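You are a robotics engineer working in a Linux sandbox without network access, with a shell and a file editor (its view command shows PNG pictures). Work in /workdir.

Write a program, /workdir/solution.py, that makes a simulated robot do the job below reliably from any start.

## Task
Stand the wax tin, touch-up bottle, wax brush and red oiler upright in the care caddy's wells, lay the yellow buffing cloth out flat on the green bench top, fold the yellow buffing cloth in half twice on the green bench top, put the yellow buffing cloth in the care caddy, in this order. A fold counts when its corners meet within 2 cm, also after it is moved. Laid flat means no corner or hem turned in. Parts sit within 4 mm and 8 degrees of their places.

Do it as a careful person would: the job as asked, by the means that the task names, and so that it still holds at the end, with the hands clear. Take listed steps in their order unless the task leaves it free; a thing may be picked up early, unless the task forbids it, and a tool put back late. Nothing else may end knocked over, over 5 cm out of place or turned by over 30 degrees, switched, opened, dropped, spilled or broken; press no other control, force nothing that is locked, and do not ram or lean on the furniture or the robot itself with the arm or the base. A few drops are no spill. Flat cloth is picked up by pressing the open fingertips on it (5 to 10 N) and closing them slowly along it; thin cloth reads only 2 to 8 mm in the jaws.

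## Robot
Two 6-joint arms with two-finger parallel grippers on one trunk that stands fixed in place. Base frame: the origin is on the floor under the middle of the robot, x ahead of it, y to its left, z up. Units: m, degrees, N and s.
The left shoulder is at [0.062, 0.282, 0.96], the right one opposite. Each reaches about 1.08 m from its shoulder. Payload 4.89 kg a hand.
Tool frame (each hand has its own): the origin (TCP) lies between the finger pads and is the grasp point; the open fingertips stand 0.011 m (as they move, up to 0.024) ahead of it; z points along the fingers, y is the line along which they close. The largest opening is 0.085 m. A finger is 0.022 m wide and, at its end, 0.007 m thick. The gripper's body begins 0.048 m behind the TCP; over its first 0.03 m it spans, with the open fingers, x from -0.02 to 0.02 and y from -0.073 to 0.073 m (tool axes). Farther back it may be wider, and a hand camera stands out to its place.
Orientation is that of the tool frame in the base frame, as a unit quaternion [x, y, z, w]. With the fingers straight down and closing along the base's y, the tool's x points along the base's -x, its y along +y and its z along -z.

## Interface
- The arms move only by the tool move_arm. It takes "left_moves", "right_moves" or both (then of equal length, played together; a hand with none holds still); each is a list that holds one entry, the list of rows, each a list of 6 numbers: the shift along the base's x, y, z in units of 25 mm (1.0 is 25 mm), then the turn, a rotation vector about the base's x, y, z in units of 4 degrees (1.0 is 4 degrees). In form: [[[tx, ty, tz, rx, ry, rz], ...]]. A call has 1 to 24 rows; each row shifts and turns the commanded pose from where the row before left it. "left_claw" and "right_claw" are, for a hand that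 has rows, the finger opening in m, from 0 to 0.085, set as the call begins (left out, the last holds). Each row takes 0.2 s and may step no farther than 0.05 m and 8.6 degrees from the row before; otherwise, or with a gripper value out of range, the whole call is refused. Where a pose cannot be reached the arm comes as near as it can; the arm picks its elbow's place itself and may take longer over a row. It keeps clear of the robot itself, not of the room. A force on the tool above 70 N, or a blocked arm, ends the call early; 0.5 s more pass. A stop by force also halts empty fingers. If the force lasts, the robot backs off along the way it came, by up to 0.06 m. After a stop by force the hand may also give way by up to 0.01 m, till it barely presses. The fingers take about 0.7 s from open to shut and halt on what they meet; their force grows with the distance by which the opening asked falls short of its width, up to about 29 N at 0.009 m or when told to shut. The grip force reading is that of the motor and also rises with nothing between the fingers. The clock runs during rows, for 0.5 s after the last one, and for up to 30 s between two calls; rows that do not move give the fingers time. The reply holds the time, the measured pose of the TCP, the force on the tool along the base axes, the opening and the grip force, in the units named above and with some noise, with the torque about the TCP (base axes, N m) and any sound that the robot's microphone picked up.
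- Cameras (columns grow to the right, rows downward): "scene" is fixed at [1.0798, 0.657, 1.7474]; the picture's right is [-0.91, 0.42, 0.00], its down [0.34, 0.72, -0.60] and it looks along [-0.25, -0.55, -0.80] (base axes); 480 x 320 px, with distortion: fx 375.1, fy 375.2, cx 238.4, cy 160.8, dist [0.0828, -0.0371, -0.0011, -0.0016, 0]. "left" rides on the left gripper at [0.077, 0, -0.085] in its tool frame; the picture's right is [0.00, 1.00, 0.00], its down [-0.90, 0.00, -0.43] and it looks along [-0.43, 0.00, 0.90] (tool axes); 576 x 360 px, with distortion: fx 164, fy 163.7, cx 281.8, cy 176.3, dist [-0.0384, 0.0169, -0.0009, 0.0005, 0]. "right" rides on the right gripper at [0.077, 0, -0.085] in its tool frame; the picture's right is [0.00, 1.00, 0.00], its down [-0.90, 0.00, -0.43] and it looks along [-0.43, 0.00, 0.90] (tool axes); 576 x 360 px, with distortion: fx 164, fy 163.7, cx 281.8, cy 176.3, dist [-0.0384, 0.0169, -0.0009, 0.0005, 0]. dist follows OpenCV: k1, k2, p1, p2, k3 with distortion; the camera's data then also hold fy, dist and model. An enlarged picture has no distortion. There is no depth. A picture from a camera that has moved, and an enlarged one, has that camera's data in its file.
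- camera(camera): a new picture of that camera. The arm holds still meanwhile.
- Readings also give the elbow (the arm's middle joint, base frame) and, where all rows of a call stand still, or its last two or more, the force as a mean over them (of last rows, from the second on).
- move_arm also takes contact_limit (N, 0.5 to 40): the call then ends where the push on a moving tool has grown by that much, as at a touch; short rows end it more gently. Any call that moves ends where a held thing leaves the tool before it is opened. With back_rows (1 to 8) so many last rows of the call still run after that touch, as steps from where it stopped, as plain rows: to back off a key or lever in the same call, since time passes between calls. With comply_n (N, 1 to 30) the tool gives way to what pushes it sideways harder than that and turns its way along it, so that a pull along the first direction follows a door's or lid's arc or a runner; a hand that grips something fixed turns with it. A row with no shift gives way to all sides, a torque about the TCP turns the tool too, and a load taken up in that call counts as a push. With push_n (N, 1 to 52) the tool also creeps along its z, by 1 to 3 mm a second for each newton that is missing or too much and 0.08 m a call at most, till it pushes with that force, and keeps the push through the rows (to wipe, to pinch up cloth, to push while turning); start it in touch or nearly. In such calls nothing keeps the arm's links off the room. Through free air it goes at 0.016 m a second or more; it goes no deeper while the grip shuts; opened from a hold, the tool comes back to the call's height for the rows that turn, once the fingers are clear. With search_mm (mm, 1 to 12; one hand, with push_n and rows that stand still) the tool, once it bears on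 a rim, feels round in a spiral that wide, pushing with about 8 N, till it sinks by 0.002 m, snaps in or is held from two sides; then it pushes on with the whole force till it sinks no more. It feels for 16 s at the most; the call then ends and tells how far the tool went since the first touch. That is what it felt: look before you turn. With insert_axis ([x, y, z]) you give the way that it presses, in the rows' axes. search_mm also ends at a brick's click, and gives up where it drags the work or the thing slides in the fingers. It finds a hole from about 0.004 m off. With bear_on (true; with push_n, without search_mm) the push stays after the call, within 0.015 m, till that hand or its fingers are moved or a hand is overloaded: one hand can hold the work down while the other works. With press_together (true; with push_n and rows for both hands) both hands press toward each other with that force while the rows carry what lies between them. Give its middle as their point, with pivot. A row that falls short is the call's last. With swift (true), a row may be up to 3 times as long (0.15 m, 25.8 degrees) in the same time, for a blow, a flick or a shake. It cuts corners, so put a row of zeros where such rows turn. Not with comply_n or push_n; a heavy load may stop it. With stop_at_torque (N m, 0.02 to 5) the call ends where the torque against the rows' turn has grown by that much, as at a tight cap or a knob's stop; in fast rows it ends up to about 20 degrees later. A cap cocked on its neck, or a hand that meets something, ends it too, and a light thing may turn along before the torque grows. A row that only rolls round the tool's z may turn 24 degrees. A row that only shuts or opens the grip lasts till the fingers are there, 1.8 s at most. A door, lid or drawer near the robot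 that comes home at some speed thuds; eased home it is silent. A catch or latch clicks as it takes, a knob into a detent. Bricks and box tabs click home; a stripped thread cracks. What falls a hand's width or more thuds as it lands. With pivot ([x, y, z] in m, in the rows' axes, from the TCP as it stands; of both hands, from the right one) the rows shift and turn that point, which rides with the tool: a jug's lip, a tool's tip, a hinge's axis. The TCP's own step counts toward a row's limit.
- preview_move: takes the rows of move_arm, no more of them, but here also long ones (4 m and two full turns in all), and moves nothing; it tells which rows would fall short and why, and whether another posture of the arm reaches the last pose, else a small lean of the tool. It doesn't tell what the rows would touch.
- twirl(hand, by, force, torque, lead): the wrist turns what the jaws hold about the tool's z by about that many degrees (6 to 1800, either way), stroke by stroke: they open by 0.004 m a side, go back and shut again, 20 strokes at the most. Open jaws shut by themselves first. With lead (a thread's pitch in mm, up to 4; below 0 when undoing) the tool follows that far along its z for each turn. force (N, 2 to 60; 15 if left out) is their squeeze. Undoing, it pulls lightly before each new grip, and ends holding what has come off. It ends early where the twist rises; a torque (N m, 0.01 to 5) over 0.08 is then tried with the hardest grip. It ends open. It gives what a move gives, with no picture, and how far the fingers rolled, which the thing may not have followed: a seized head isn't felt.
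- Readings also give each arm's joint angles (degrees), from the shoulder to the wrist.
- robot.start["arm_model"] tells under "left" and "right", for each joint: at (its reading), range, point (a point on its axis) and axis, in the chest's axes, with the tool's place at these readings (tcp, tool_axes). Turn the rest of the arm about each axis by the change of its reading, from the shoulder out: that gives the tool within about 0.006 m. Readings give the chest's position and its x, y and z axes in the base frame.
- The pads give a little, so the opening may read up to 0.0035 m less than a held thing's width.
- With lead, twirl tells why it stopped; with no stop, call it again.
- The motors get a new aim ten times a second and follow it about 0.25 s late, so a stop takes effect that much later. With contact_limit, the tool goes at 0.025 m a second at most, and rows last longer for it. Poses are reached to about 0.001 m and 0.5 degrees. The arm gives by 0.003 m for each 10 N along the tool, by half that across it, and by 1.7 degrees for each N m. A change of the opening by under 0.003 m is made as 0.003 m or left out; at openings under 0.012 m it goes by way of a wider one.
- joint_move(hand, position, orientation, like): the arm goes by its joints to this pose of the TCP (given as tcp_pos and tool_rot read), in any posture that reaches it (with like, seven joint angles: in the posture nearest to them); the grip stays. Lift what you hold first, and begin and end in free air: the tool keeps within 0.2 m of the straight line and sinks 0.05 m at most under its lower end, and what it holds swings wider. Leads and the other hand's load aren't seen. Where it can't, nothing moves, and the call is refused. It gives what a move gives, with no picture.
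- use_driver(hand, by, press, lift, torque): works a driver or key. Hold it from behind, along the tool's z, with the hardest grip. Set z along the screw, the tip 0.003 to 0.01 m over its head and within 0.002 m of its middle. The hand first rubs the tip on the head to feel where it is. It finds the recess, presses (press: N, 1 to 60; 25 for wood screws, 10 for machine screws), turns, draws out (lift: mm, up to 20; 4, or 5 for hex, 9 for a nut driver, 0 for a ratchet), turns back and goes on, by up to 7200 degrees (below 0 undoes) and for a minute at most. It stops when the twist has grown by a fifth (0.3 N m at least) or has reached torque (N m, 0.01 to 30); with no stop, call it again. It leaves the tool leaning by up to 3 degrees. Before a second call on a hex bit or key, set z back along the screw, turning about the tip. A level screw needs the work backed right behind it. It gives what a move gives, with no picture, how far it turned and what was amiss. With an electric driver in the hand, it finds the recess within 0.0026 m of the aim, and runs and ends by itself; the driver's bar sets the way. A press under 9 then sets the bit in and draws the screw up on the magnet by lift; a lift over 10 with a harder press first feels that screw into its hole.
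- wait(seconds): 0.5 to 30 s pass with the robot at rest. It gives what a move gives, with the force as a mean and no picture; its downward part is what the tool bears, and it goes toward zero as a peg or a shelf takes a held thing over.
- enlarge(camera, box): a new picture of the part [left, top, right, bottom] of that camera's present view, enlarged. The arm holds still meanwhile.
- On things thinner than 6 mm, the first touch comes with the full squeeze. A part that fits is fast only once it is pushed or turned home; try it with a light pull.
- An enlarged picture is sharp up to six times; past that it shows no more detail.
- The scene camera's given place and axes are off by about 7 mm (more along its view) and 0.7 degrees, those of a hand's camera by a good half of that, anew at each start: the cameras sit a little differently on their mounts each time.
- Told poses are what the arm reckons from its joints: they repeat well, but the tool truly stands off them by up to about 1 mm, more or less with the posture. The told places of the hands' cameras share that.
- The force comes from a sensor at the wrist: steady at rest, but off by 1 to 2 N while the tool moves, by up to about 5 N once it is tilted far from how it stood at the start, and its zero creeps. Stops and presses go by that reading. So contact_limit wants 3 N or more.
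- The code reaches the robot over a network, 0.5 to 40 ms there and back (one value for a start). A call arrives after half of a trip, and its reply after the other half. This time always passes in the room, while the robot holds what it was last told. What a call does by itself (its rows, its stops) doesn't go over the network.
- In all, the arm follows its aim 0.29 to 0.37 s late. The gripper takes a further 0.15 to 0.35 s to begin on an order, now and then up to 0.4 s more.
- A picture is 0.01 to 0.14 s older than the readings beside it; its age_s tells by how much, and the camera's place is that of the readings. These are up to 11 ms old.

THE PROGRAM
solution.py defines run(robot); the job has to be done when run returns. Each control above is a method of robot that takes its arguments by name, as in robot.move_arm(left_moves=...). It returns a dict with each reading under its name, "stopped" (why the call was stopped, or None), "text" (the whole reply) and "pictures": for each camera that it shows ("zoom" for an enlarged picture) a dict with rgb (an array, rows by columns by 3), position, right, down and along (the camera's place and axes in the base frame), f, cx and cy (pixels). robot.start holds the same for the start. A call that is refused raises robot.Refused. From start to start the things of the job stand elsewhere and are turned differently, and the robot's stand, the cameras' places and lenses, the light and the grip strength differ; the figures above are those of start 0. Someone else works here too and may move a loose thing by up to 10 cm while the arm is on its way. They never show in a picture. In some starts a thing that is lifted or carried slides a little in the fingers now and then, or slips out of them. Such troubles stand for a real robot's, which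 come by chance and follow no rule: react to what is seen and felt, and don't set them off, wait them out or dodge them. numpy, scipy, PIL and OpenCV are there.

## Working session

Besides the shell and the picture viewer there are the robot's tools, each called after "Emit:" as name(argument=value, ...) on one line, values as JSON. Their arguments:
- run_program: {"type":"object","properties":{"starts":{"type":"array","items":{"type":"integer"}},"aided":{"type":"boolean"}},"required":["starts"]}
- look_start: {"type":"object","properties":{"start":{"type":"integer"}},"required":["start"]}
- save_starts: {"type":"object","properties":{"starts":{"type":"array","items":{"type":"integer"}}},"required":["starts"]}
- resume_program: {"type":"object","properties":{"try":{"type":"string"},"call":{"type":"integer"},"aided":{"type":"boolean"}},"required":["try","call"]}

Start 0 reads:
time_s: 0.0
left_tcp_pos: [0.6365, 0.2945, 1.0296]
left_tool_rot: [0.0, 1.0, 0.0, 0.0]
left_wrist_force: [0.0, 0.0, 0.0]
left_torque: [0.0, 0.0, 0.0]
left_grip_width: 0.0852
left_finger_force: 0.1
left_joint angles: [-0.8, 13.1, 0.0, 92.0, 105.1, 90.0, -0.8]
left_elbow: [0.156, 0.4142, 1.374]
right_tcp_pos: [0.5547, -0.2171, 1.0269]
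right_tool_rot: [0.0, 1.0, 0.0, 0.0]
right_wrist_force: [0.0, 0.0, 0.0]
right_torque: [0.0, 0.0, 0.0]
right_grip_width: 0.0852
right_finger_force: 0.1
right_joint angles: [7.8, 5.8, 0.0, 101.2, 106.9, 90.0, 7.8]
right_elbow: [0.1011, -0.4071, 1.383]
chest position: [-0.0001, 0.0001, 0.96]
chest axes: [[1.0, 0.0, 0.0], [0.0, 1.0, 0.0], [0.0, 0.0, 1.0]]
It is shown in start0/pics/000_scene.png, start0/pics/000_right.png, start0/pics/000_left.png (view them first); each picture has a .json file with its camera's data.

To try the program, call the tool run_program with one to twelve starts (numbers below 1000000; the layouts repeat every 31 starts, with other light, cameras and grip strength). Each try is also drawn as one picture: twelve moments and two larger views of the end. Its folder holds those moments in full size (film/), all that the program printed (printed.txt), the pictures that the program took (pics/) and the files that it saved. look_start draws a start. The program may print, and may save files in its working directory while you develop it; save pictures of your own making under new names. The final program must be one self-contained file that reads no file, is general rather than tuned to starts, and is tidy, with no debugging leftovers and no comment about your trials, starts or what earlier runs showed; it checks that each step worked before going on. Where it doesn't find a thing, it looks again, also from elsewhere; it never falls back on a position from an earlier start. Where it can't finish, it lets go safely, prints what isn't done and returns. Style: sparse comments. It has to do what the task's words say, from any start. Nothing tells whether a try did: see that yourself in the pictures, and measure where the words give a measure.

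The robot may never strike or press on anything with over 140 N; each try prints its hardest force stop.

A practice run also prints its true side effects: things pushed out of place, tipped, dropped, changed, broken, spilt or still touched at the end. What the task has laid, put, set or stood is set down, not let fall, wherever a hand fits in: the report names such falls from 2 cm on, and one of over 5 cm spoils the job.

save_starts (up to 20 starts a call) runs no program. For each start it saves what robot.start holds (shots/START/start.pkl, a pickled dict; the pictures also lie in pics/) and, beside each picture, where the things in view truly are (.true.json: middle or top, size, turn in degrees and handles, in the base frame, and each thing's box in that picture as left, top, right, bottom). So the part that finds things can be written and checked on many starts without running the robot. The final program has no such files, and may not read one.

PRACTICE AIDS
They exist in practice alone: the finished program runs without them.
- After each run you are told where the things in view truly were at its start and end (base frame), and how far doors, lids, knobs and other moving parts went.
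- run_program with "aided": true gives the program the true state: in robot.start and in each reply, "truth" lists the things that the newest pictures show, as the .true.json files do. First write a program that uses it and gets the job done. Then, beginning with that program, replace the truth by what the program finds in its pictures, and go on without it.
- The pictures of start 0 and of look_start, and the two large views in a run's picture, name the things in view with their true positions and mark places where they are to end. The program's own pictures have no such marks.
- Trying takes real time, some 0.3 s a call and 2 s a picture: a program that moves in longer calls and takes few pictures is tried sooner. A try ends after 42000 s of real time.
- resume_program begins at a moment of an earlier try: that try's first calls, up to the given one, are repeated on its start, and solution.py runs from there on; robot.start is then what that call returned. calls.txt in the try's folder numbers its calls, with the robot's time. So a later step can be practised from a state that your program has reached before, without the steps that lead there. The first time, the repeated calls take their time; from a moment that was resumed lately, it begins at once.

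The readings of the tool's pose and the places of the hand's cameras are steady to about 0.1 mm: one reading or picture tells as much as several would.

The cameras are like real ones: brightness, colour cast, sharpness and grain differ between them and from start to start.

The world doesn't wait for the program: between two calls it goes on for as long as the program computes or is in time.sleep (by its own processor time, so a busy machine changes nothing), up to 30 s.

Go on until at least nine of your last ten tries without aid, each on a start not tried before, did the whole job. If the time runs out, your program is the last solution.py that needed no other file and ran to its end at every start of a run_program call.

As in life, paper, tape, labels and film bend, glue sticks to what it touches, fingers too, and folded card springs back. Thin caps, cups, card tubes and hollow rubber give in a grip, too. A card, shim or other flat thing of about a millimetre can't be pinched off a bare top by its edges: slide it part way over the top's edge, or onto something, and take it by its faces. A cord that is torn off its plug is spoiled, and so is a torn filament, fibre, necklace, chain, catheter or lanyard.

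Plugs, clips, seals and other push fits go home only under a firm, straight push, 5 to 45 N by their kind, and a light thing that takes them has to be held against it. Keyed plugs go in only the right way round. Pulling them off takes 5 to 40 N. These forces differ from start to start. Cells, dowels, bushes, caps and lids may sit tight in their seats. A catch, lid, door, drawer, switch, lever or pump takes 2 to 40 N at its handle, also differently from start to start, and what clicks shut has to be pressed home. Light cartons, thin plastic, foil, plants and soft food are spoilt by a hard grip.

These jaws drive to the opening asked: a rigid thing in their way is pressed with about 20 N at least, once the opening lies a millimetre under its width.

```bash
cd /workdir && ls -laR . | head -50 && cat start0/pics/*.json && nproc && free -g && python3 -c "import cv2, scipy, numpy; print(cv2.__version__, scipy.__version__, numpy.__version__)"
```

```text
.:
total 16
drwxr-xr-x  4 agent agent 4096 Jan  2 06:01 .
drwxr-xr-x 22 root  root  4096 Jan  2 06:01 ..
drwxr-xr-x  2 agent agent 4096 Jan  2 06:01 pics
drwxr-xr-x  3 agent agent 4096 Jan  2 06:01 start0

./pics:
total 8
drwxr-xr-x 2 agent agent 4096 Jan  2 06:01 .
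drwxr-xr-x 4 agent agent 4096 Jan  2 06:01 ..

./start0:
total 12
drwxr-xr-x 3 agent agent 4096 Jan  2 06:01 .
drwxr-xr-x 4 agent agent 4096 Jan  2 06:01 ..
drwxr-xr-x 2 agent agent 4096 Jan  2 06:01 pics

./start0/pics:
total 744
drwxr-xr-x 2 agent agent   4096 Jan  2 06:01 .
drwxr-xr-x 3 agent agent   4096 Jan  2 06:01 ..
-rw-r--r-- 1 agent agent    262 Jan  1  1970 000_left.json
-rw-r--r-- 1 agent agent 292539 Jan  1  1970 000_left.png
-rw-r--r-- 1 agent agent    272 Jan  1  1970 000_right.json
-rw-r--r-- 1 agent agent 233337 Jan  1  1970 000_right.png
-rw-r--r-- 1 agent agent    277 Jan  1  1970 000_scene.json
-rw-r--r-- 1 agent agent 209543 Jan  1  1970 000_scene.png
{"position": [0.5587, 0.2943, 1.114], "right": [0.0001, 1.0, 0.0], "down": [0.903, -0.0, 0.4296], "along": [0.4296, 0.0, -0.903], "f": 164.0, "cx": 281.8, "cy": 176.3, "fy": 163.7, "dist": [-0.0384, 0.0169, -0.0009, 0.0005, 0], "model": "radial", "age_s": 0.122}{"position": [0.4778, -0.2177, 1.1107], "right": [0.0002, 1.0, 0.0001], "down": [0.9029, -0.0002, 0.4299], "along": [0.4299, 0.0, -0.9029], "f": 164.0, "cx": 281.8, "cy": 176.3, "fy": 163.7, "dist": [-0.0384, 0.0169, -0.0009, 0.0005, 0], "model": "radial", "age_s": 0.115}{"position": [1.0798, 0.657, 1.7474], "right": [-0.9072, 0.4207, 0.0], "down": [0.3355, 0.7233, -0.6035], "along": [-0.2539, -0.5475, -0.7973], "f": 375.1, "cx": 238.4, "cy": 160.8, "fy": 375.2, "dist": [0.0828, -0.0371, -0.0011, -0.0016, 0], "model": "radial", "age_s": 0.099}2
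               total        used        free      shared  buff/cache   available
Mem:               3           0           3           0           0           3
Swap:              0           0           0
4.12.0 1.16.1 2.3.5
```

View /workdir/start0/pics/000_scene.png

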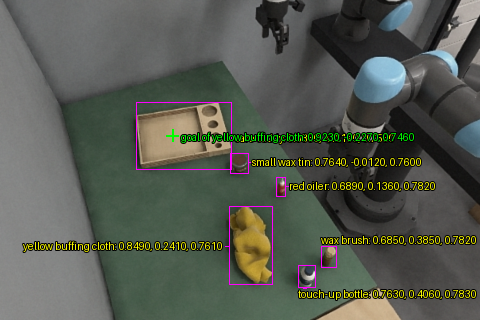

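View /workdir/start0/pics/000_right.png

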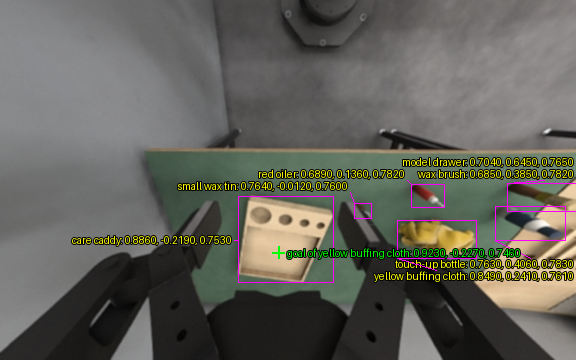

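View /workdir/start0/pics/000_left.png

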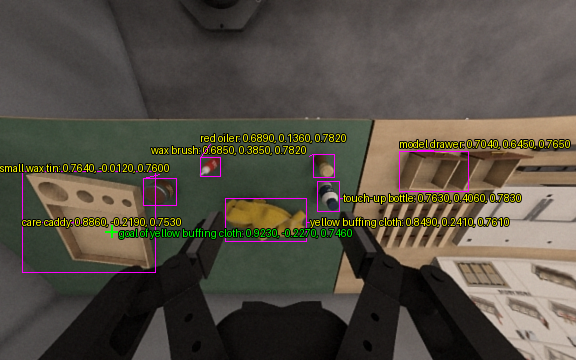

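Emit:
save_starts(starts=[0,1,2,3,4,5,6,7,8,9,10,11,12,13,14,15])

```text
shots/0: start.pkl, pics/000_scene.true.json, pics/000_right.true.json, pics/000_left.true.json
shots/1: start.pkl, pics/000_scene.true.json, pics/000_right.true.json, pics/000_left.true.json
shots/2: start.pkl, pics/000_scene.true.json, pics/000_right.true.json, pics/000_left.true.json
shots/3: start.pkl, pics/000_scene.true.json, pics/000_right.true.json, pics/000_left.true.json
shots/4: start.pkl, pics/000_scene.true.json, pics/000_right.true.json, pics/000_left.true.json
shots/5: start.pkl, pics/000_scene.true.json, pics/000_right.true.json, pics/000_left.true.json
shots/6: start.pkl, pics/000_scene.true.json, pics/000_right.true.json, pics/000_left.true.json
shots/7: start.pkl, pics/000_scene.true.json, pics/000_right.true.json, pics/000_left.true.json
shots/8: start.pkl, pics/000_scene.true.json, pics/000_right.true.json, pics/000_left.true.json
shots/9: start.pkl, pics/000_scene.true.json, pics/000_right.true.json, pics/000_left.true.json
shots/10: start.pkl, pics/000_scene.true.json, pics/000_right.true.json, pics/000_left.true.json
shots/11: start.pkl, pics/000_scene.true.json, pics/000_right.true.json, pics/000_left.true.json
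shots/12: start.pkl, pics/000_scene.true.json, pics/000_right.true.json, pics/000_left.true.json
shots/13: start.pkl, pics/000_scene.true.json, pics/000_right.true.json, pics/000_left.true.json
shots/14: start.pkl, pics/000_scene.true.json, pics/000_right.true.json, pics/000_left.true.json
shots/15: start.pkl, pics/000_scene.true.json, pics/000_right.true.json, pics/000_left.true.json
```

Emit:
save_starts(starts=[16,17,18,19,20,21,22,23,24,25,26,27,28,29,30])

```text
shots/16: start.pkl, pics/000_scene.true.json, pics/000_right.true.json, pics/000_left.true.json
shots/17: start.pkl, pics/000_scene.true.json, pics/000_right.true.json, pics/000_left.true.json
shots/18: start.pkl, pics/000_scene.true.json, pics/000_right.true.json, pics/000_left.true.json
shots/19: start.pkl, pics/000_scene.true.json, pics/000_right.true.json, pics/000_left.true.json
shots/20: start.pkl, pics/000_scene.true.json, pics/000_right.true.json, pics/000_left.true.json
shots/21: start.pkl, pics/000_scene.true.json, pics/000_right.true.json, pics/000_left.true.json
shots/22: start.pkl, pics/000_scene.true.json, pics/000_right.true.json, pics/000_left.true.json
shots/23: start.pkl, pics/000_scene.true.json, pics/000_right.true.json, pics/000_left.true.json
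shots/24: start.pkl, pics/000_scene.true.json, pics/000_right.true.json, pics/000_left.true.json
shots/25: start.pkl, pics/000_scene.true.json, pics/000_right.true.json, pics/000_left.true.json
shots/26: start.pkl, pics/000_scene.true.json, pics/000_right.true.json, pics/000_left.true.json
shots/27: start.pkl, pics/000_scene.true.json, pics/000_right.true.json, pics/000_left.true.json
shots/28: start.pkl, pics/000_scene.true.json, pics/000_right.true.json, pics/000_left.true.json
shots/29: start.pkl, pics/000_scene.true.json, pics/000_right.true.json, pics/000_left.true.json
shots/30: start.pkl, pics/000_scene.true.json, pics/000_right.true.json, pics/000_left.true.json
```

```bash
cd /workdir && ls -R shots/0 && cat shots/0/pics/000_scene.true.json && echo && cat shots/0/pics/000_left.true.json && python3 -c "
import pickle
s=pickle.load(open('shots/0/start.pkl','rb'))
for k,v in s.items():
    if k=='pictures':
        for c,p in v.items(): print(c,{a:(b if a!='rgb' else (b.shape,b.dtype)) for a,b in p.items()})
    else: print(k,repr(v))
"
```

```text
shots/0:
pics
start.pkl

shots/0/pics:
000_left.json
000_left.png
000_left.true.json
000_right.json
000_right.png
000_right.true.json
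000_scene.json
000_scene.png
000_scene.true.json
{"time_s": 0.0, "things": [{"name": "care caddy", "centre": [0.886, -0.219, 0.753], "size": [0.224, 0.3, 0.026], "yaw": 78.0, "tilt": 0, "foot_top_z": [0.74, 0.766], "box": [136, 102, 231, 169]}, {"name": "small wax tin", "centre": [0.764, -0.012, 0.76], "size": [0.056, 0.056, 0.041], "yaw": 125.0, "tilt": 0, "foot_top_z": [0.74, 0.781], "box": [230, 153, 248, 173]}, {"name": "touch-up bottle", "centre": [0.763, 0.406, 0.783], "size": [0.036, 0.036, 0.086], "yaw": -152.0, "tilt": 0, "foot_top_z": [0.74, 0.826], "box": [298, 265, 315, 287]}, {"name": "wax brush", "centre": [0.685, 0.385, 0.782], "size": [0.027, 0.027, 0.083], "yaw": -161.0, "tilt": 0, "foot_top_z": [0.74, 0.823], "box": [321, 246, 336, 267]}, {"name": "red oiler", "centre": [0.689, 0.136, 0.782], "size": [0.022, 0.022, 0.084], "yaw": -166.0, "tilt": 0, "foot_top_z": [0.74, 0.824], "box": [276, 177, 285, 196]}, {"name": "yellow buffing cloth", "centre": [0.849, 0.241, 0.761], "corners": [[0.802, 0.156, 0.754], [0.845, 0.138, 0.742], [0.892, 0.35, 0.755], [0.841, 0.358, 0.751]], "top_z": 0.802, "own_corners": [[0.796, 0.24, 0.741], [0.845, 0.138, 0.742], [0.79, 0.226, 0.768], [0.847, 0.356, 0.741]], "lies_open": 0.17, "box": [229, 206, 272, 284]}, {"name": "green bench top", "top": [0.92, -0.025, 0.74], "size": [1.02, 0.63], "yaw": -90.0}, {"name": "care caddy", "top": [0.923, -0.227, 0.746], "size": [0.212, 0.212], "yaw": 78.0}, {"name": "model drawer", "centre": [0.704, 0.645, 0.765], "size": [0.092, 0.092, 0.05], "yaw": -93.0, "tilt": 0, "foot_top_z": [0.74, 0.79]}]}
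{"time_s": 0.0, "things": [{"name": "care caddy", "centre": [0.886, -0.219, 0.753], "size": [0.224, 0.3, 0.026], "yaw": 78.0, "tilt": 0, "foot_top_z": [0.74, 0.766], "box": [22, 171, 155, 272]}, {"name": "small wax tin", "centre": [0.764, -0.012, 0.76], "size": [0.056, 0.056, 0.041], "yaw": 125.0, "tilt": 0, "foot_top_z": [0.74, 0.781], "box": [143, 178, 176, 205]}, {"name": "touch-up bottle", "centre": [0.763, 0.406, 0.783], "size": [0.036, 0.036, 0.086], "yaw": -152.0, "tilt": 0, "foot_top_z": [0.74, 0.826], "box": [317, 181, 339, 211]}, {"name": "wax brush", "centre": [0.685, 0.385, 0.782], "size": [0.027, 0.027, 0.083], "yaw": -161.0, "tilt": 0, "foot_top_z": [0.74, 0.823], "box": [313, 154, 334, 177]}, {"name": "red oiler", "centre": [0.689, 0.136, 0.782], "size": [0.022, 0.022, 0.084], "yaw": -166.0, "tilt": 0, "foot_top_z": [0.74, 0.824], "box": [200, 157, 220, 176]}, {"name": "yellow buffing cloth", "centre": [0.849, 0.241, 0.761], "corners": [[0.802, 0.156, 0.754], [0.845, 0.138, 0.742], [0.892, 0.35, 0.755], [0.841, 0.358, 0.751]], "top_z": 0.802, "own_corners": [[0.796, 0.24, 0.741], [0.845, 0.138, 0.742], [0.79, 0.226, 0.768], [0.847, 0.356, 0.741]], "lies_open": 0.17, "box": [225, 198, 306, 241]}, {"name": "green bench top", "top": [0.92, -0.025, 0.74], "size": [1.02, 0.63], "yaw": -90.0}, {"name": "care caddy", "top": [0.923, -0.227, 0.746], "size": [0.212, 0.212], "yaw": 78.0}, {"name": "model drawer", "centre": [0.704, 0.645, 0.765], "size": [0.092, 0.092, 0.05], "yaw": -93.0, "tilt": 0, "foot_top_z": [0.74, 0.79], "box": [399, 151, 468, 191]}]}stopped None
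text 'time_s: 0.0\nleft_tcp_pos: [0.6365, 0.2945, 1.0296]\nleft_tool_rot: [0.0, 1.0, 0.0, 0.0]\nleft_wrist_force: [0.0, 0.0, 0.0]\nleft_torque: [0.0, 0.0, 0.0]\nleft_grip_width: 0.0852\nleft_finger_force: 0.1\nleft_joint angles: [-0.8, 13.1, 0.0, 92.0, 105.1, 90.0, -0.8]\nleft_elbow: [0.156, 0.4142, 1.374]\nright_tcp_pos: [0.5547, -0.2171, 1.0269]\nright_tool_rot: [0.0, 1.0, 0.0, 0.0]\nright_wrist_force: [0.0, 0.0, 0.0]\nright_torque: [0.0, 0.0, 0.0]\nright_grip_width: 0.0852\nright_finger_force: 0.1\nright_joint angles: [7.8, 5.8, 0.0, 101.2, 106.9, 90.0, 7.8]\nright_elbow: [0.1011, -0.4071, 1.383]\nchest position: [-0.0001, 0.0001, 0.96]\nchest axes: [[1.0, 0.0, 0.0], [0.0, 1.0, 0.0], [0.0, 0.0, 1.0]]'
time_s 0.0
left_tcp_pos [0.6365, 0.2945, 1.0296]
left_tool_rot [0.0, 1.0, 0.0, 0.0]
left_wrist_force [0.0, 0.0, 0.0]
left_torque [0.0, 0.0, 0.0]
left_grip_width 0.0852
left_finger_force 0.1
left_joint angles [-0.8, 13.1, 0.0, 92.0, 105.1, 90.0, -0.8]
left_elbow [0.156, 0.4142, 1.374]
right_tcp_pos [0.5547, -0.2171, 1.0269]
right_tool_rot [0.0, 1.0, 0.0, 0.0]
right_wrist_force [0.0, 0.0, 0.0]
right_torque [0.0, 0.0, 0.0]
right_grip_width 0.0852
right_finger_force 0.1
right_joint angles [7.8, 5.8, 0.0, 101.2, 106.9, 90.0, 7.8]
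right_elbow [0.1011, -0.4071, 1.383]
chest position [-0.0001, 0.0001, 0.96]
chest axes [[1.0, 0.0, 0.0], [0.0, 1.0, 0.0], [0.0, 0.0, 1.0]]
scene {'position': array([1.0798, 0.657 , 1.7474]), 'right': array([-0.9072,  0.4207,  0.    ]), 'down': array([ 0.3355,  0.7233, -0.6035]), 'along': array([-0.2539, -0.5475, -0.7973]), 'f': 375.1, 'cx': 238.4, 'cy': 160.8, 'fy': 375.2, 'dist': array([ 0.0828, -0.0371, -0.0011, -0.0016,  0.    ]), 'model': 'radial', 'age_s': 0.099, 'rgb': ((320, 480, 3), dtype('uint8'))}
right {'position': array([ 0.4778, -0.2177,  1.1107]), 'right': array([2.e-04, 1.e+00, 1.e-04]), 'down': array([ 9.029e-01, -2.000e-04,  4.299e-01]), 'along': array([ 0.4299,  0.    , -0.9029]), 'f': 164.0, 'cx': 281.8, 'cy': 176.3, 'fy': 163.7, 'dist': array([-0.0384,  0.0169, -0.0009,  0.0005,  0.    ]), 'model': 'radial', 'age_s': 0.115, 'rgb': ((360, 576, 3), dtype('uint8'))}
left {'position': array([0.5587, 0.2943, 1.114 ]), 'right': array([1.e-04, 1.e+00, 0.e+00]), 'down': array([ 0.903 , -0.    ,  0.4296]), 'along': array([ 0.4296,  0.    , -0.903 ]), 'f': 164.0, 'cx': 281.8, 'cy': 176.3, 'fy': 163.7, 'dist': array([-0.0384,  0.0169, -0.0009,  0.0005,  0.    ]), 'model': 'radial', 'age_s': 0.122, 'rgb': ((360, 576, 3), dtype('uint8'))}
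arm_model {'left': {'at': [-0.83, 13.1, 0.0, 92.02, 105.1, 89.99, -0.84], 'range': [[-170.0, 170.0], [-95.0, 112.0], [0.0, 0.0], [2.0, 164.0], [-66.0, 273.0], [-170.0, 170.0], [-175.0, 175.0]], 'point': [[0.06, 0.42, 0.0], [0.062, 0.282, 0.0], [0.062, 0.282, 0.0], [0.1564, 0.4144, 0.4139], [0.5348, 0.4199, 0.3117], [0.5367, 0.2929, 0.3117], [0.6366, 0.2943, 0.2117]], 'axis': [[0.0, 0.0, -1.0], [-0.0145, 0.9999, 0.0], [0.0, 0.0, 0.0], [-0.0145, 0.9999, 0.0], [0.0145, -0.9999, 0.0], [0.9999, 0.0145, -0.0004], [0.0004, 0.0003, 1.0]], 'slides': [False, False, False, False, False, False, False], 'tcp': [0.6366, 0.2943, 0.0696], 'tool_axes': [[-1.0, 0.0002, 0.0004], [0.0002, 1.0, -0.0003], [-0.0004, -0.0003, -1.0]]}, 'right': {'at': [7.78, 5.75, 0.0, 101.15, 106.9, 90.0, 7.78], 'range': [[-170.0, 170.0], [-95.0, 112.0], [0.0, 0.0], [2.0, 164.0], [-66.0, 273.0], [-170.0, 170.0], [-175.0, 175.0]], 'point': [[0.06, -0.42, 0.0], [0.0413, -0.2833, 0.0], [0.0413, -0.2833, 0.0], [0.1013, -0.4073, 0.4229], [0.4729, -0.3565, 0.3089], [0.4557, -0.2307, 0.3089], [0.5548, -0.2172, 0.2089]], 'axis': [[0.0, 0.0, 1.0], [-0.1353, 0.9908, 0.0], [0.0, 0.0, 0.0], [-0.1353, 0.9908, 0.0], [0.1353, -0.9908, 0.0], [-0.9908, -0.1353, 0.0], [0.0, -0.0001, -1.0]], 'slides': [False, False, False, False, False, False, False], 'tcp': [0.5548, -0.2172, 0.0668], 'tool_axes': [[-1.0, 0.0001, 0.0], [0.0001, 1.0, -0.0001], [0.0, -0.0001, -1.0]]}}
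```

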